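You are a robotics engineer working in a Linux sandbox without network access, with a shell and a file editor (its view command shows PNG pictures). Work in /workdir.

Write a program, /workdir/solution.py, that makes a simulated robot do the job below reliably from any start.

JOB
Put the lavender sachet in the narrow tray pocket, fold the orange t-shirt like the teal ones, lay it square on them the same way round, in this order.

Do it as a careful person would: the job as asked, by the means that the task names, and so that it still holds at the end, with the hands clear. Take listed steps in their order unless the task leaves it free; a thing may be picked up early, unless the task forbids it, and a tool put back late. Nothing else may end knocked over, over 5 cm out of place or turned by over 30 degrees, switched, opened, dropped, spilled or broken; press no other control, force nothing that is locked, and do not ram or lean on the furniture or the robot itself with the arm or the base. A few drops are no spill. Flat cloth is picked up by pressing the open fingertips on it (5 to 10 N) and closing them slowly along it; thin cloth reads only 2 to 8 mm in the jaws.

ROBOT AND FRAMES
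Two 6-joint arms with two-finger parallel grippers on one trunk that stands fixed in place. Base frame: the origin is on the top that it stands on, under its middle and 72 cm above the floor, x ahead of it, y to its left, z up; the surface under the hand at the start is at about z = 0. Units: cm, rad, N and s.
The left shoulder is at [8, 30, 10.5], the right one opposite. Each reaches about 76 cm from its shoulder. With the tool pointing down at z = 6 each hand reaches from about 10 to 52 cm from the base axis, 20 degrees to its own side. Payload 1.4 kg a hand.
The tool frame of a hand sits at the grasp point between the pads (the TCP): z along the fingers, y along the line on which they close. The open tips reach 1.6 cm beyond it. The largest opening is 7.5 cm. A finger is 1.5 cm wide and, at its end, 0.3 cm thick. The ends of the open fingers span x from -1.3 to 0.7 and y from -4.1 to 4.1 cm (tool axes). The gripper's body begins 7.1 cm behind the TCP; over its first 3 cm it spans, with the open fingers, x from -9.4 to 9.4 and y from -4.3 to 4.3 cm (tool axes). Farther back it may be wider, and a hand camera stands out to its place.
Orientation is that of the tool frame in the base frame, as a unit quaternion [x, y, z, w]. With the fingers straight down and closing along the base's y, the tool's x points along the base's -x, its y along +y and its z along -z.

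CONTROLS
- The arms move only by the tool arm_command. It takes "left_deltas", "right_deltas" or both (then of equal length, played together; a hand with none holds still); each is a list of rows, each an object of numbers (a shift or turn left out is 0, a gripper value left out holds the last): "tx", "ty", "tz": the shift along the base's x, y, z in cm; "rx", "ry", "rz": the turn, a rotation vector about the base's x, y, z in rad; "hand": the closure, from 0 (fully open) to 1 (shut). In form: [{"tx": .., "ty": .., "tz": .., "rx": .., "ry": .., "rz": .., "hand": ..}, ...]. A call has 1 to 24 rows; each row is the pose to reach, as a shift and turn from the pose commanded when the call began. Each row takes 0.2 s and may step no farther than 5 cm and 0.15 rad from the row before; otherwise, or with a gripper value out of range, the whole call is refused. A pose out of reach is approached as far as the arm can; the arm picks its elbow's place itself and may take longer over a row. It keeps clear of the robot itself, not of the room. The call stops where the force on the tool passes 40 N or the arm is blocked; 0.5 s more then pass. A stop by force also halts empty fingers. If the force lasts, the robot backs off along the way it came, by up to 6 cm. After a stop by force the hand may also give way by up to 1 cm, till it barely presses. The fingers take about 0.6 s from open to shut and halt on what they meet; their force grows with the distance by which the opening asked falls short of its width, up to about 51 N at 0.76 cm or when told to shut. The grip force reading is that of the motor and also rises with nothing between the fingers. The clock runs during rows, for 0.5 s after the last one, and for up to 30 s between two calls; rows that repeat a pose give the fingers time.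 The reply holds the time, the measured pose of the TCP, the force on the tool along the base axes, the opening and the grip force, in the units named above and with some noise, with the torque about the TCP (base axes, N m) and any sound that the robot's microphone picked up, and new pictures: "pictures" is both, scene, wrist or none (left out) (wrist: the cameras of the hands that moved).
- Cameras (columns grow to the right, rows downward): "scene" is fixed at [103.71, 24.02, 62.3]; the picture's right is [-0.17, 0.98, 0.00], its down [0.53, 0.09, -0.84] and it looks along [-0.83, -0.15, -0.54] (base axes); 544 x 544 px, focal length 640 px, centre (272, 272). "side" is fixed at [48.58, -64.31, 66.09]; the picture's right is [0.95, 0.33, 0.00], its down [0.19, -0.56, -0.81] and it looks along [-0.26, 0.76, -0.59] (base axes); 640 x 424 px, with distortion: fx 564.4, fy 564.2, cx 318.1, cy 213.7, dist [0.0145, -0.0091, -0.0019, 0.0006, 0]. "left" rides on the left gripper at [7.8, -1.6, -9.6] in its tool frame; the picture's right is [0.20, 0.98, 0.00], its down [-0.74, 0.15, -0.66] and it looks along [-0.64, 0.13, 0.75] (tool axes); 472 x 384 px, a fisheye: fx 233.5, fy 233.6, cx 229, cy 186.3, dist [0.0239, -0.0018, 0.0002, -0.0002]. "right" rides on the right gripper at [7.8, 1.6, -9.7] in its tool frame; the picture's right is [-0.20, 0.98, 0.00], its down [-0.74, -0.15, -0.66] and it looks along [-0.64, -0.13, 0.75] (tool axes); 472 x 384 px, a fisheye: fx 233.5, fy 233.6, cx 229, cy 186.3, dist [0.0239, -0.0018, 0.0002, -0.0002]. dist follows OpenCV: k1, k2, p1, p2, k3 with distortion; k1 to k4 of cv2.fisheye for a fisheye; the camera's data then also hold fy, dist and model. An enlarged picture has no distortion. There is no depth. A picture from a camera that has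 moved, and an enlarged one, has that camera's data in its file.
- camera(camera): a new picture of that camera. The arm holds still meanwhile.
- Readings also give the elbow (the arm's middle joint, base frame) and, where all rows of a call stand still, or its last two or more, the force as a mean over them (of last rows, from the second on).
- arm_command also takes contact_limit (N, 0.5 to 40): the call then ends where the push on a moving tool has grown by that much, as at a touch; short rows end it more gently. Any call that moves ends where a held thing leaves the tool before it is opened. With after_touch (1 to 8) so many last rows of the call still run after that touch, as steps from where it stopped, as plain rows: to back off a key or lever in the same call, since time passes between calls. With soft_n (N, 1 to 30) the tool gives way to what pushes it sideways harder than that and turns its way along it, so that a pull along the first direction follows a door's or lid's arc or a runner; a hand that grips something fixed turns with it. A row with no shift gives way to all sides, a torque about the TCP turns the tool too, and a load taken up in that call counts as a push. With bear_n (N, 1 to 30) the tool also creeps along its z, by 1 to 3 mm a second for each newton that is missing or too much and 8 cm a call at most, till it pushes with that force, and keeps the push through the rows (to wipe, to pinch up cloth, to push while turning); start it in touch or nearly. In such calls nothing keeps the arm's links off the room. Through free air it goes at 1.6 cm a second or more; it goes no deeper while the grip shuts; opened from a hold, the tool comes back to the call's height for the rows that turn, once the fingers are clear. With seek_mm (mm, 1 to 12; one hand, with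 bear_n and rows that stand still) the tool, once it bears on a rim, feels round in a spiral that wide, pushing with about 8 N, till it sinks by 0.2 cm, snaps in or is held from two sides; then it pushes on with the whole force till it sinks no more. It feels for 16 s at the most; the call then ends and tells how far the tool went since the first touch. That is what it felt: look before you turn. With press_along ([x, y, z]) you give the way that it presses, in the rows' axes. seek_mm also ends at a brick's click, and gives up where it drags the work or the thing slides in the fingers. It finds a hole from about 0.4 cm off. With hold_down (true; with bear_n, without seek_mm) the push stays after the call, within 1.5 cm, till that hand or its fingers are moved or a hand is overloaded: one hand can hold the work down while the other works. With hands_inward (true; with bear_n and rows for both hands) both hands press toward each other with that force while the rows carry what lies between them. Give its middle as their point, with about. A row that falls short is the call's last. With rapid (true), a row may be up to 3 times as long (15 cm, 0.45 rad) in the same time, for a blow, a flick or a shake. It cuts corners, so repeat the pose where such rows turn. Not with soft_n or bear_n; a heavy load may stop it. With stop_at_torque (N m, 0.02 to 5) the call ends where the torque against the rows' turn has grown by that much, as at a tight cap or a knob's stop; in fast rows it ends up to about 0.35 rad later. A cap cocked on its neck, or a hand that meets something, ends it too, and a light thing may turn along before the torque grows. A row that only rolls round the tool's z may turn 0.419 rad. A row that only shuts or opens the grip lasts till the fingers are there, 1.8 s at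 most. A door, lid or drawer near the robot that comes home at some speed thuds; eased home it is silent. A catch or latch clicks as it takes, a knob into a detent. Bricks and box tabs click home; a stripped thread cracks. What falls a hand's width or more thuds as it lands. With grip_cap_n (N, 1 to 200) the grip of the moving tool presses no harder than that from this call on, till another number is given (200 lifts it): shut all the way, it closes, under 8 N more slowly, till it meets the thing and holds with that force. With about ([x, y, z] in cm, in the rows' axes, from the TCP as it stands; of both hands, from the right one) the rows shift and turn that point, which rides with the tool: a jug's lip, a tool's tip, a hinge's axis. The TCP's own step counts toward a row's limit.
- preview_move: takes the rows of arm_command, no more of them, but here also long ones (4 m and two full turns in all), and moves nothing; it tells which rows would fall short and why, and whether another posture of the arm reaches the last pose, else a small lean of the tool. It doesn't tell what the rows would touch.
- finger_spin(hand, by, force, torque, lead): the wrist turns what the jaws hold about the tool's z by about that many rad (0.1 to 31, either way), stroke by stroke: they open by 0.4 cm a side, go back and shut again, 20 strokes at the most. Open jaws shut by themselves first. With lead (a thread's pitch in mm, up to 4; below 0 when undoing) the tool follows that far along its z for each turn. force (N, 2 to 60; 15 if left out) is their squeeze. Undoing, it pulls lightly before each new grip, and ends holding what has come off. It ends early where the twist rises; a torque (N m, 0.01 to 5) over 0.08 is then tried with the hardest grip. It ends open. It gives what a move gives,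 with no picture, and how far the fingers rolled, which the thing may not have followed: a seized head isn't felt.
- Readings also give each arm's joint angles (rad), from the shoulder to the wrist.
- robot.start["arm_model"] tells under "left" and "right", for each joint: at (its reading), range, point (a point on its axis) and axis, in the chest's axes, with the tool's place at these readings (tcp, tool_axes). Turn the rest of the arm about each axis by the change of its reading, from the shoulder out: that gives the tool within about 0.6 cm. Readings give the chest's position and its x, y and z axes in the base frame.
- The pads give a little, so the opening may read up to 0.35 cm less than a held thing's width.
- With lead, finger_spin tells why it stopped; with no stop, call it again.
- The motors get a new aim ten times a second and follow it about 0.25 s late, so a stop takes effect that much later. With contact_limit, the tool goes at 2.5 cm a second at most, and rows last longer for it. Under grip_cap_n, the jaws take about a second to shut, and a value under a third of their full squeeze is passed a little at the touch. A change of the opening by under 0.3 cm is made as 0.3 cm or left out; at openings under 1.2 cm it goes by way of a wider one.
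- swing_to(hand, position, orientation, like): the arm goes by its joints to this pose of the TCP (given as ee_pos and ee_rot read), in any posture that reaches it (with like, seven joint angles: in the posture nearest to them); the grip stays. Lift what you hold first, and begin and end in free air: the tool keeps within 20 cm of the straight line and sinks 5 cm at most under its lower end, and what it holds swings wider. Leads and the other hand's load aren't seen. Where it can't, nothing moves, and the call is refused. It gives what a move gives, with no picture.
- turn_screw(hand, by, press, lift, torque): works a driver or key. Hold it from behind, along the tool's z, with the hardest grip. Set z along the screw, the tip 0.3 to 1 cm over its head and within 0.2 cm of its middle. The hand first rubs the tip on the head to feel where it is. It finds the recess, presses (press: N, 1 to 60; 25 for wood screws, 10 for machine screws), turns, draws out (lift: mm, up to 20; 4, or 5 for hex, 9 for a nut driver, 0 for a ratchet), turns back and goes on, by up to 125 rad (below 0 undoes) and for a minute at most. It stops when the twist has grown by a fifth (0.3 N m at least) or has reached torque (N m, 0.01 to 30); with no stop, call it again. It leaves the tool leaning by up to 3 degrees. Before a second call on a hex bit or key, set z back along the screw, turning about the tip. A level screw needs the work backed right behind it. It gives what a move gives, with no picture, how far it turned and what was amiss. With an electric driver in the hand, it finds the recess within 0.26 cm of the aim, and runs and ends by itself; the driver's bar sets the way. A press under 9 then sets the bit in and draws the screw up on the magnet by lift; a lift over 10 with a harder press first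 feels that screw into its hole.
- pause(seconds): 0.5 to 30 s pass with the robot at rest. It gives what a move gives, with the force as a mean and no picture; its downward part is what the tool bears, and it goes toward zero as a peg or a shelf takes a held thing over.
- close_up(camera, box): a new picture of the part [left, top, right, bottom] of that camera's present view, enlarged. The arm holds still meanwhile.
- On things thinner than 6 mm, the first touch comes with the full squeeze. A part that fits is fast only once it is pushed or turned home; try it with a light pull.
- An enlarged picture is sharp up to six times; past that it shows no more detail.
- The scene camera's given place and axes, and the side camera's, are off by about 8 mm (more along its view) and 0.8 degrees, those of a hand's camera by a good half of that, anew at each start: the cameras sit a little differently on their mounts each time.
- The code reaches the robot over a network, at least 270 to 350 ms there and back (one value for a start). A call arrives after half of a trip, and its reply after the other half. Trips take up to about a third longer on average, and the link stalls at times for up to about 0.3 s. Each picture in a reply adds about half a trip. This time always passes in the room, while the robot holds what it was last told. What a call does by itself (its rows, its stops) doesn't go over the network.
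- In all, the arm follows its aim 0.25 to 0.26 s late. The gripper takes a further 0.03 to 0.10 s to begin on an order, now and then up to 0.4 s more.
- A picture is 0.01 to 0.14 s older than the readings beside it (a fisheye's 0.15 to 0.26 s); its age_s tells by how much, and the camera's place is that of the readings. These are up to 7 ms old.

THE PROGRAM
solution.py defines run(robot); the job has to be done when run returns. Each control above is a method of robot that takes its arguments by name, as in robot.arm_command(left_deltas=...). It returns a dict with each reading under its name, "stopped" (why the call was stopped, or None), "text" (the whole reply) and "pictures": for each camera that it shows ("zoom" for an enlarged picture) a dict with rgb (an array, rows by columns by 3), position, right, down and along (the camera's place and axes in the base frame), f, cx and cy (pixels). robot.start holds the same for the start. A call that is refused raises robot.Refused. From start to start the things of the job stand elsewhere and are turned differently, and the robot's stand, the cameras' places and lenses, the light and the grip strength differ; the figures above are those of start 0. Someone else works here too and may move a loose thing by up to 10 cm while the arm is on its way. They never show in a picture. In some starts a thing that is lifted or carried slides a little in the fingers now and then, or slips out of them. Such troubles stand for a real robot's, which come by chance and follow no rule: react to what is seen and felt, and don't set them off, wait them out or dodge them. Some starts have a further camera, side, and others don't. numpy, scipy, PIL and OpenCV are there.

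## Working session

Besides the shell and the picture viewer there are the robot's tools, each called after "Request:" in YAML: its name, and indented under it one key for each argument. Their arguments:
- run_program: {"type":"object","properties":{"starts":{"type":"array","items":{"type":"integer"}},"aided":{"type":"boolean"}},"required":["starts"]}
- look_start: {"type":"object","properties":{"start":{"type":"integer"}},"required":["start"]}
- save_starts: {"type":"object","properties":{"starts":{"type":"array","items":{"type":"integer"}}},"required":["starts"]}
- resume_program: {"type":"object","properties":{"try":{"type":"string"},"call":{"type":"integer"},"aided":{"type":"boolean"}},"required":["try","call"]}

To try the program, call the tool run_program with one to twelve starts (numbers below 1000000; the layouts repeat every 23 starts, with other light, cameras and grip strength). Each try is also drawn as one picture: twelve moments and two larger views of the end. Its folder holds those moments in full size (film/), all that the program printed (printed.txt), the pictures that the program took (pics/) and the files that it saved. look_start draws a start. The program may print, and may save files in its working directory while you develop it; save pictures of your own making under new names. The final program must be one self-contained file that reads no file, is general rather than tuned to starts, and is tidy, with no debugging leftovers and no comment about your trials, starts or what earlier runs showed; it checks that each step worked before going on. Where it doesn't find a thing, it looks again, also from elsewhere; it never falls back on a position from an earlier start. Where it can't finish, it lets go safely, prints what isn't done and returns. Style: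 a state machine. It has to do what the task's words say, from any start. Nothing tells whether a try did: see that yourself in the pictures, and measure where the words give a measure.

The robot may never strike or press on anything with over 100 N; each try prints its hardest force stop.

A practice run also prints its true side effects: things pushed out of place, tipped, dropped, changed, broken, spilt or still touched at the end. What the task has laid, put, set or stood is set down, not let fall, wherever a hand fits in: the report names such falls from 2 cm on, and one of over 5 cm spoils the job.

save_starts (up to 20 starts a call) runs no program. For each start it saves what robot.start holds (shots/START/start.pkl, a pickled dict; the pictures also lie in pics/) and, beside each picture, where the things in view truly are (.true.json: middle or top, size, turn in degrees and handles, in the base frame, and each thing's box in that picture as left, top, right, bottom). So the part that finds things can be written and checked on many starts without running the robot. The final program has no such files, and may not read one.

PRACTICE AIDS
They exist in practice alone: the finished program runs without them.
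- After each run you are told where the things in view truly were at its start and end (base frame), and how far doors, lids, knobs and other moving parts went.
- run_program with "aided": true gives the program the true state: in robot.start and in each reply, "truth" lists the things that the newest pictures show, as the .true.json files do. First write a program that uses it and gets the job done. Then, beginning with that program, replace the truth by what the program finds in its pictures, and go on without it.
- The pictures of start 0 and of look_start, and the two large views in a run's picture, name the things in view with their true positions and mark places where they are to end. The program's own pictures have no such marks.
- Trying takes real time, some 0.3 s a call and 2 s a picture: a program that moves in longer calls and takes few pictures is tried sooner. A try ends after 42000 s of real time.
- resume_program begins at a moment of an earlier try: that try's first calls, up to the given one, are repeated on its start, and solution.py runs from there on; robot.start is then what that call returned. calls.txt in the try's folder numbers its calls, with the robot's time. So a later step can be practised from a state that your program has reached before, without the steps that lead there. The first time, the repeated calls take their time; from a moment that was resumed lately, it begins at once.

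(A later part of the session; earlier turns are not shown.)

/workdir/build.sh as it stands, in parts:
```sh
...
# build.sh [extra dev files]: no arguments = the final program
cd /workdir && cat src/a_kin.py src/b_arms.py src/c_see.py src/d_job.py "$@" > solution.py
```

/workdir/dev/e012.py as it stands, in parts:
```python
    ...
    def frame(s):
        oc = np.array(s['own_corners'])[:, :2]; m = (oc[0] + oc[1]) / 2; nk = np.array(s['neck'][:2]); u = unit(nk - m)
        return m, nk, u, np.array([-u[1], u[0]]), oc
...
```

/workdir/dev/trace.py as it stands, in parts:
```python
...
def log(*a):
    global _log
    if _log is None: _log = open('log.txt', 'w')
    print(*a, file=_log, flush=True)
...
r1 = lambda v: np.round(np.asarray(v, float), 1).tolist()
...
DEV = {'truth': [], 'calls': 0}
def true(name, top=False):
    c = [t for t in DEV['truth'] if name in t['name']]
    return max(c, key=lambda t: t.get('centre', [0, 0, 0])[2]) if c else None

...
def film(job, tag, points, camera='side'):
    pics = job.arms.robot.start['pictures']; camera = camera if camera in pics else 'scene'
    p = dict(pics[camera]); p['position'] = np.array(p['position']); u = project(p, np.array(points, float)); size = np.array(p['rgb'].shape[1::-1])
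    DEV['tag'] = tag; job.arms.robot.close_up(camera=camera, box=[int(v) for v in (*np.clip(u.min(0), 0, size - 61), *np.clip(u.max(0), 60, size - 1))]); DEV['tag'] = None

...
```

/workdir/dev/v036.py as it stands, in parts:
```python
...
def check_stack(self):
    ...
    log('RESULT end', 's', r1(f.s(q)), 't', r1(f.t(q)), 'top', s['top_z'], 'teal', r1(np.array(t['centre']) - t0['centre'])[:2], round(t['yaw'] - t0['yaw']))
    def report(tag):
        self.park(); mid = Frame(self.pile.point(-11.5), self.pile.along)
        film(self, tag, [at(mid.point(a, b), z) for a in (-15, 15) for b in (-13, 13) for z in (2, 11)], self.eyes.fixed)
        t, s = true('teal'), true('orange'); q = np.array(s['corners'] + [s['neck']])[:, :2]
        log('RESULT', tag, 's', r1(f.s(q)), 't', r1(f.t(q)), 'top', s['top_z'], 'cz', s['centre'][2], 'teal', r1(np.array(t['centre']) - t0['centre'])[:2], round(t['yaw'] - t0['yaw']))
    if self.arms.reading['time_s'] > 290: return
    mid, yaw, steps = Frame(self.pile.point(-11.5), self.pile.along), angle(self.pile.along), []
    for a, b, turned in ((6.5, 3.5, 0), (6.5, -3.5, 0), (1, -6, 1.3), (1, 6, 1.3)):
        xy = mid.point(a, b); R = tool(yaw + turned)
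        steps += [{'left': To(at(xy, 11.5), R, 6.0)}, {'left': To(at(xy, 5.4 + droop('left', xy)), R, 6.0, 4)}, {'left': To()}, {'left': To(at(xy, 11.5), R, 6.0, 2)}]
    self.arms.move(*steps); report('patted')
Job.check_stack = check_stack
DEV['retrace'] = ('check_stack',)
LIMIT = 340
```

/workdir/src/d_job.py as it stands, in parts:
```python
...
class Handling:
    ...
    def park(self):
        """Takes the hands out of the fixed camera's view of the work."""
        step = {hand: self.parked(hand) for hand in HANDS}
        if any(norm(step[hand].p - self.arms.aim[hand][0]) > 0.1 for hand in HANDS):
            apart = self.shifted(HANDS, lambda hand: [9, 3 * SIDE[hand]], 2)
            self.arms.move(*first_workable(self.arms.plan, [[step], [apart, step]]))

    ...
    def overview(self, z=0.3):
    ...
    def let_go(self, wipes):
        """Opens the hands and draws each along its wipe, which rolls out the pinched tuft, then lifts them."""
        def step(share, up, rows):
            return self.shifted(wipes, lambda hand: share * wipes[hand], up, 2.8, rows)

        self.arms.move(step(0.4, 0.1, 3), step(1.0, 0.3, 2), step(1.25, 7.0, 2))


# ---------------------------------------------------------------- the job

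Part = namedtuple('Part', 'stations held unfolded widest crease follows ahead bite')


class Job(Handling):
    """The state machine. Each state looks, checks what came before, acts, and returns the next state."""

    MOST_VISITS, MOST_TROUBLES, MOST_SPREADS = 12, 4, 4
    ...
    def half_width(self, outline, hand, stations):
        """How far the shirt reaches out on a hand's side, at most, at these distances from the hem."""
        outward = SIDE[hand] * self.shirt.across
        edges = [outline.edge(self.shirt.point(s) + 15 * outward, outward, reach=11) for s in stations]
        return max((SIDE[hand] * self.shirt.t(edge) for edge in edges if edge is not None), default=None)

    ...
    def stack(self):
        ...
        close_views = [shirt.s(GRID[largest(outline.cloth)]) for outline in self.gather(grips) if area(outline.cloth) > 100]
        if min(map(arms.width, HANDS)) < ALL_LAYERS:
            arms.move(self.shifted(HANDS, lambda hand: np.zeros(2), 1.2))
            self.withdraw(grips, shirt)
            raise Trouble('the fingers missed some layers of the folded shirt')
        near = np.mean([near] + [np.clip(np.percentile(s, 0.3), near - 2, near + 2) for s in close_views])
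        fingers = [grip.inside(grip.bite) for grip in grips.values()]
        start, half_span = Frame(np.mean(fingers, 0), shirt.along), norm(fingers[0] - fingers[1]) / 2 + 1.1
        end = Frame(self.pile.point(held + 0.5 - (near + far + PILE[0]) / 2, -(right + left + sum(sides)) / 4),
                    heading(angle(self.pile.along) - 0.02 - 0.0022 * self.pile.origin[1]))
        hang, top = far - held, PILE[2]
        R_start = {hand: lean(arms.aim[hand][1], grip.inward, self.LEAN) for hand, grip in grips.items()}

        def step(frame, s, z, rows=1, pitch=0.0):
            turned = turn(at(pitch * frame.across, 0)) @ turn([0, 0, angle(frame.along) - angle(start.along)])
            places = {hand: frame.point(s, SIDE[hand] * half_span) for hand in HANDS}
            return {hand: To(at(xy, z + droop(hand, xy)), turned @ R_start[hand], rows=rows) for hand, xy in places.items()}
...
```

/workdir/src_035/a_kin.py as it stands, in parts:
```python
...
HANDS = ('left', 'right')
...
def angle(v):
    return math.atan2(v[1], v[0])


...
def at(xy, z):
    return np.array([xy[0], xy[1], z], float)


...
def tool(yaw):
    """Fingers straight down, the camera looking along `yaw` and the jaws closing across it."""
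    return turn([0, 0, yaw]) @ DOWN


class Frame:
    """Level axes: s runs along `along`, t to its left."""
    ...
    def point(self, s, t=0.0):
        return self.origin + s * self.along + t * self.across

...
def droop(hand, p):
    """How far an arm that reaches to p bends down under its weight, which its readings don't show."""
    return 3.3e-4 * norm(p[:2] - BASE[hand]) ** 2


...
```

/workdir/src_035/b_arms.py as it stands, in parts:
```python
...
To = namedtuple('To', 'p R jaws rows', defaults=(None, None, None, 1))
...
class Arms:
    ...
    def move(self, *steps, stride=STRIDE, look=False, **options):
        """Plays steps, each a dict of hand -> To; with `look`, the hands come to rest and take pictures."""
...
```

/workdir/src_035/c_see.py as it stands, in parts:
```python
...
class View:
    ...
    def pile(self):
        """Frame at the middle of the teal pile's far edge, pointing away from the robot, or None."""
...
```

```bash
cd /workdir && python - <<'E'
p='src/d_job.py'; s=open(p).read()
s=s.replace("-(right + left + sum(sides)) / 4),","-0.35 * (right + left) - 0.2),")
s=s.replace('''        self.arms.move(step(0.4, 0.1, 3), step(1.0, 0.3, 2), step(1.25, 7.0, 2))
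''','''        self.arms.move(step(0.4, 0.1, 3), step(1.0, 0.3, 2), step(1.25, 7.0, 2))

    def pat(self, frame, places, z, **options):
        """Pats the cloth down to the height z with open fingers. places: hand -> list of (s, t) in the frame."""
        def step(i, up, rows):
            spots = {hand: frame.point(*spots[i]) for hand, spots in places.items()}
            return {hand: To(at(xy, z + up + droop(hand, xy)), tool(angle(frame.along)), 3.6, rows) for hand, xy in spots.items()}

        count = min(map(len, places.values()))
        self.arms.move(step(0, 9, 1), *(step(i, up, rows) for i in range(count) for up, rows in ((6, 1), (0, 3), (0, 1), (5.5, 2))), **options)
''')
open(p,'w').write(s)
t=open('dev/v036.py').read()
t=t[:t.index("    def report(tag):")]
t+='''    def report(tag):
        t, s = true('teal'), true('orange'); q = np.array(s['corners'] + [s['neck']])[:, :2]
        log('RESULT', tag, 's', r1(f.s(q)), 't', r1(f.t(q)), 'top', s['top_z'], 'cz', s['centre'][2], 'teal', r1(np.array(t['centre']) - t0['centre'])[:2], round(t['yaw'] - t0['yaw']))
    def picture(tag):
        self.park(); film(self, tag, [at(mid.point(a, b), z) for a in (-15, 15) for b in (-13, 13) for z in (2, 11)], self.eyes.fixed); report(tag)
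    def tuck():
        steps = []
        for side in (1, -1):
            R = tool(angle(mid.along))
            def to(a, b, z, rows=1):
                xy = mid.point(a, side * (b + 0.6)); return {'left': To(at(xy, z + droop('left', xy)), R, 0.6, rows)}
            steps += [to(8, 13.5, 12), to(8, 13.5, 6.0, 2), to(8, 8.3, 6.0, 4), to(8, 8.3, 6.0), to(8, 13, 6.0, 2), to(3, 13, 6.0, 2), to(3, 8.5, 6.0, 4), to(3, 8.5, 6.0), to(3, 13, 6.3, 2), to(3, 13, 12, 2)]
        self.arms.move(*steps, look=True)
    if self.arms.reading['time_s'] > 310: return
    mid = Frame(self.pile.point(-11.5), self.pile.along); z = self.DEPTH
    self.pat(mid, {'left': [(7.5, 5), (7.5, 0), (7.5, -5), (3.5, -5), (3.5, 5)]}, z, look=True); report('R1')
    self.pat(mid, {'left': [(-0.5, 5), (-0.5, -5), (-4.5, -5), (-4.5, 5)]}, z, look=True); report('R2')
    self.pat(mid, {'left': [(8.5, 5.5), (8.5, -5.5), (5.5, -4), (5.5, 4), (1.5, 0)]}, z); picture('patted')
    tuck(); picture('tucked')
Job.check_stack = check_stack

ORDER = [1, 7, 9, 13, 15, 16, 17, 18, 19, 21, 0, 5]
def variants(job, n):
    v = ORDER.index(n % 23) if n % 23 in ORDER else n
    job.STRIP, job.DEPTH = v % 2, (5.3, 4.3)[v // 2 % 2]; log('VARIANT strip', job.STRIP, 'depth', job.DEPTH)

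_half = Job.fold_in_half
def fold_in_half(self):
    if self.STRIP and self.visits[self.fold_in_half] <= 1 and not DEV.get('patted'):
        DEV['patted'] = True; o = self.overview(0.8)
        log('  STRIP before', true('orange')['top_z'], [[r1(self.half_width(o, h, (s,)) or 0) for s in (12, 18, 24, 30)] for h in HANDS])
        self.pat(self.shirt, {'left': [(s, 5.2) for s in (14, 18, 22, 26, 30, 34)], 'right': [(s, -5.2) for s in (26, 30, 34, 14, 18, 22)]}, -0.3)
        o = self.overview(0.8)
        log('  STRIP after', true('orange')['top_z'], [[r1(self.half_width(o, h, (s,)) or 0) for s in (12, 18, 24, 30)] for h in HANDS])
    return _half(self)
Job.fold_in_half = fold_in_half
DEV['retrace'] = ('check_stack', 'fold_in_half')
LIMIT = 380
'''
t=t.replace("_half = Job.fold_in_half","_in_half = Job.fold_in_half").replace("return _half(self)","return _in_half(self)")
open('dev/v037.py','w').write(t)
E
./build.sh dev/trace.py dev/v037.py && OMP_NUM_THREADS=1 timeout 550 python dev/mock2.py 1 7 9 13 15 16 17 18 19 21 0 5 2>&1 | tail -14; grep -h -E "CRASH|TROUBLE|FAULT" /tmp/mock/start{1,7,9,13,15,16,17,18,19,21,0,5}/log.txt | cut -c1-160; grep -A8 "STRIP before" /tmp/mock/start7/log.txt | cut -c1-170; grep -A30 "RESULT end" /tmp/mock/start15/log.txt | grep -v PIC | cut -c1-120
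```

```text
1 sim 262 cpu 15 piled {} Done.
7 sim 280 cpu 16 piled {} Done.
9 sim 265 cpu 15 piled {} Done.
13 sim 283 cpu 17 piled {} Done.
15 sim 269 cpu 15 piled {} Done.
16 sim 279 cpu 16 piled {'fold_in_half gap': 0.1} Done.
17 sim 265 cpu 13 piled {} Done.
18 sim 278 cpu 13 piled {'fold_in_half gap': 0.2} Done.
19 sim 266 cpu 12 piled {} Done.
21 sim 287 cpu 12 piled {} Done.
0 sim 261 cpu 10 piled {} Done.
5 sim 278 cpu 13 piled {'fold_in_half gap': 0.6} Done.
  STRIP before 11.1 [[9.4, 9.4, 9.4, 9.4], [9.0, 9.0, 9.0, 9.0]]
[165.3 real 0] n24 gap1.5 l cmd[38.4, -6.6, 0.5] at[38.4, -6.6, 0.5] Fz0 w3.6 r cmd[50.4, -17.0, 0.4] at[50.4, -17.0, 0.4] Fz0 w3.6 
[171.0 real 0] n24 gap1.2 l cmd[50.4, -6.6, 2.8] at[50.4, -6.6, 2.8] Fz0 w3.6 r cmd[38.4, -17.0, 2.1] at[38.4, -17.0, 2.1] Fz0 w3.6 
[172.7 real 0] n4 gap3.2 l cmd[50.4, -6.6, 6.3] at[50.4, -6.6, 6.3] Fz0 w3.6 r cmd[38.4, -17.0, 5.6] at[38.4, -17.0, 5.6] Fz0 w3.6 
[175.2 real 0] n8 gap8.2 l cmd[26.0, 14.4, 19.0] at[26.0, 14.4, 19.0] Fz0 w3.6 r cmd[26.0, -37.6, 19.0] at[26.0, -37.6, 19.0] Fz0 w3.6 
  PIC 75 fold_in_half scene scene
  PIC 76 fold_in_half scene zoom
TRUTH fold_in_half 175.20000000000002 76 {"name": "orange t-shirt", "centre": [31.1, -24.9, 3.2], "corners": [[20.5, -22.5, 0.2], [40.0, -33.2, 0.3], [42.0, -27.9, 0.4], 
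  half_width left (12,) 9.4
RESULT end s [-1.1, 18.4, 20.4, 2.5, 0.8] t [-45.6, -56.3, -50.9, -37.4, -47.4] top 11.1 teal [0.0, 0.0] 0
[222.3 real 0] n24 gap47.0 l cmd[33.0, 44.1, 5.6] at[33.0, 44.1, 5.6] Fz0 w3.6 
[228.0 real 0] n24 gap47.9 l cmd[29.0, 49.1, 5.6] at[29.0, 49.1, 5.6] Fz0 w3.6 
[229.7 real 0] n4 gap49.4 l cmd[29.0, 49.1, 11.1] at[29.0, 49.1, 11.1] Fz0 w3.6 left
RESULT R1 s [-1.1, 18.4, 20.4, 2.5, 0.8] t [-45.6, -56.3, -50.9, -37.4, -47.4] top 11.1 cz 3.2 teal [0.0, 0.0] 0
[235.4 real 0] n24 gap47.4 l cmd[21.0, 39.1, 8.2] at[21.0, 39.1, 8.1] Fz0 w3.6 
[238.7 real 0] n12 gap47.4 l cmd[21.0, 49.1, 11.0] at[21.0, 49.1, 11.0] Fz0 w3.6 left
RESULT R2 s [-1.1, 18.4, 20.4, 2.5, 0.8] t [-45.6, -56.3, -50.9, -37.4, -47.4] top 11.1 cz 3.2 teal [0.0, 0.0] 0
[244.4 real 0] n24 gap47.8 l cmd[31.0, 40.1, 5.5] at[31.0, 40.1, 5.5] Fz0 w3.6 
[248.9 real 0] n18 gap48.2 l cmd[27.0, 44.1, 11.0] at[27.0, 44.1, 11.0] Fz0 w3.6 
[250.6 real 0] n4 gap41.8 l cmd[26.0, 29.0, 19.0] at[26.0, 29.0, 19.0] Fz0 w3.6 r cmd[26.0, -23.0, 19.0] at[26.0, -23.0,
TRUTH patted 250.6000000000001 100 {"name": "orange t-shirt", "centre": [35.1, -3.1, 3.2], "corners": [[24.5, -0.7, 0.2]
RESULT patted s [-1.1, 18.4, 20.4, 2.5, 0.8] t [-45.6, -56.3, -50.9, -37.4, -47.4] top 11.1 cz 3.2 teal [0.0, 0.0] 0
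[256.9 real 0] n24 gap45.5 l cmd[28.5, 55.5, 6.5] at[28.5, 55.5, 6.5] Fz0 w0.6 
[262.6 real 0] n24 gap42.6 l cmd[28.5, 35.0, 6.2] at[28.5, 35.0, 6.2] Fz0 w0.6 
[264.9 real 0] n7 gap42.6 l cmd[28.5, 30.5, 12.2] at[28.5, 30.5, 12.2] Fz0 w0.6 left
[266.2 real 0] n2 gap41.8 l cmd[26.0, 29.0, 19.0] at[26.0, 29.0, 19.0] Fz0 w0.6 r cmd[26.0, -23.0, 19.0] at[26.0, -23.0,
TRUTH tucked 266.15000000000015 105 {"name": "orange t-shirt", "centre": [35.1, -3.1, 3.2], "corners": [[24.5, -0.7, 0.2
RESULT tucked s [-1.1, 18.4, 20.4, 2.5, 0.8] t [-45.6, -56.3, -50.9, -37.4, -47.4] top 11.1 cz 3.2 teal [0.0, 0.0] 0
[268.2 real 0] n3 gap41.8 l cmd[26.0, 29.0, 19.3] at[26.0, 29.0, 19.3] Fz0 w3.4 
[269.3 real 0] n1 gap41.8 l cmd[26.0, 29.0, 19.0] at[26.0, 29.0, 19.0] Fz0 w3.4 r cmd[26.0, -23.0, 19.0] at[26.0, -23.0,
END [{"name": "lavender sachet", "centre": [45.1, 24.4, 1.1], "size": [6.2, 4.0, 2.2], "yaw": 85.0, "tilt": 0, "foot_top
TEAL moved [0.0, 0.0, 0.0] 0.0
VERDICT s [-1.1, 18.4, 20.4, 2.5] t [-45.6, -56.3, -50.9, -37.4] top 11.1 neck [0.8, -47.4, 0.5] own [[17.2, -45.9, 0.1]
```

```bash
cd /workdir && cat dev/v037.py && cat build.sh
```

```text
def around(job, far): return [at(job.shirt.point(s, t), z) for s in (-8, far) for t in (-12, 12) for z in (0, 8)]
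_swing = Handling.swing_over
def swing_over(self, landings, *a, **k):
    if len(landings) == 2: film(self, 'drawn', around(self, 44), self.eyes.fixed)
    _swing(self, landings, *a, **k)
    if len(landings) == 2:
        log('  LAND', *(f'{h[0]} {r1(self.arms.aim[h][0])} {att(self.arms.aim[h][1])}' for h in HANDS)); film(self, 'landed', around(self, 22), self.eyes.fixed)
Handling.swing_over = swing_over

_draw = Job.draw_out
def draw_out(self, collar):
    before = self.shirt; f = _draw(self, collar)
    log('  DRAW by', r1(before.s(f.origin) - collar + SHIRT_LENGTH), 'hem', r1(f.origin), *(f'{h[0]} {r1(self.arms.aim[h][0])} {att(self.arms.aim[h][1])}' for h in HANDS)); return f
Job.draw_out = draw_out

_off = Handling.keep_off_tray
def keep_off_tray(self, grip, margin):
    o = grip.offset; _off(self, grip, margin)
    if norm(np.atleast_1d(grip.offset - o)) > 0: log('  OFFTRAY', r1(grip.offset - o))
Handling.keep_off_tray = keep_off_tray

_check_stack = Job.check_stack
def check_stack(self):
    DEV['tag'] = 'end'; _check_stack(self); DEV['tag'] = None
    self.arms.move({'left': To(at(self.pile.point(-11.5, 1), 20), tool(angle(self.pile.along) - 1.5), WIDE_OPEN)}, look=True)
    t, s, t0 = true('teal'), true('orange'), DEV['teal0']; f = Frame(t['centre'][:2], heading(math.radians(t['yaw'] - 90))); q = np.array(s['corners'] + [s['neck']])[:, :2]
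    log('RESULT end', 's', r1(f.s(q)), 't', r1(f.t(q)), 'top', s['top_z'], 'teal', r1(np.array(t['centre']) - t0['centre'])[:2], round(t['yaw'] - t0['yaw']))
    def report(tag):
        t, s = true('teal'), true('orange'); q = np.array(s['corners'] + [s['neck']])[:, :2]
        log('RESULT', tag, 's', r1(f.s(q)), 't', r1(f.t(q)), 'top', s['top_z'], 'cz', s['centre'][2], 'teal', r1(np.array(t['centre']) - t0['centre'])[:2], round(t['yaw'] - t0['yaw']))
    def picture(tag):
        self.park(); film(self, tag, [at(mid.point(a, b), z) for a in (-15, 15) for b in (-13, 13) for z in (2, 11)], self.eyes.fixed); report(tag)
    def tuck():
        steps = []
        for side in (1, -1):
            R = tool(angle(mid.along))
            def to(a, b, z, rows=1):
                xy = mid.point(a, side * (b + 0.6)); return {'left': To(at(xy, z + droop('left', xy)), R, 0.6, rows)}
            steps += [to(8, 13.5, 12), to(8, 13.5, 6.0, 2), to(8, 8.3, 6.0, 4), to(8, 8.3, 6.0), to(8, 13, 6.0, 2), to(3, 13, 6.0, 2), to(3, 8.5, 6.0, 4), to(3, 8.5, 6.0), to(3, 13, 6.3, 2), to(3, 13, 12, 2)]
        self.arms.move(*steps, look=True)
    if self.arms.reading['time_s'] > 310: return
    mid = Frame(self.pile.point(-11.5), self.pile.along); z = self.DEPTH
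    self.pat(mid, {'left': [(7.5, 5), (7.5, 0), (7.5, -5), (3.5, -5), (3.5, 5)]}, z, look=True); report('R1')
    self.pat(mid, {'left': [(-0.5, 5), (-0.5, -5), (-4.5, -5), (-4.5, 5)]}, z, look=True); report('R2')
    self.pat(mid, {'left': [(8.5, 5.5), (8.5, -5.5), (5.5, -4), (5.5, 4), (1.5, 0)]}, z); picture('patted')
    tuck(); picture('tucked')
Job.check_stack = check_stack

ORDER = [1, 7, 9, 13, 15, 16, 17, 18, 19, 21, 0, 5]
def variants(job, n):
    v = ORDER.index(n % 23) if n % 23 in ORDER else n
    job.STRIP, job.DEPTH = v % 2, (5.3, 4.3)[v // 2 % 2]; log('VARIANT strip', job.STRIP, 'depth', job.DEPTH)

_in_half = Job.fold_in_half
def fold_in_half(self):
    if self.STRIP and self.visits[self.fold_in_half] <= 1 and not DEV.get('patted'):
        DEV['patted'] = True; o = self.overview(0.8)
        log('  STRIP before', true('orange')['top_z'], [[r1(self.half_width(o, h, (s,)) or 0) for s in (12, 18, 24, 30)] for h in HANDS])
        self.pat(self.shirt, {'left': [(s, 5.2) for s in (14, 18, 22, 26, 30, 34)], 'right': [(s, -5.2) for s in (26, 30, 34, 14, 18, 22)]}, -0.3)
        o = self.overview(0.8)
        log('  STRIP after', true('orange')['top_z'], [[r1(self.half_width(o, h, (s,)) or 0) for s in (12, 18, 24, 30)] for h in HANDS])
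    return _in_half(self)
Job.fold_in_half = fold_in_half
DEV['retrace'] = ('check_stack', 'fold_in_half')
LIMIT = 380
#!/bin/bash
# build.sh [extra dev files]: no arguments = the final program
cd /workdir && cat src/a_kin.py src/b_arms.py src/c_see.py src/d_job.py "$@" > solution.py
```

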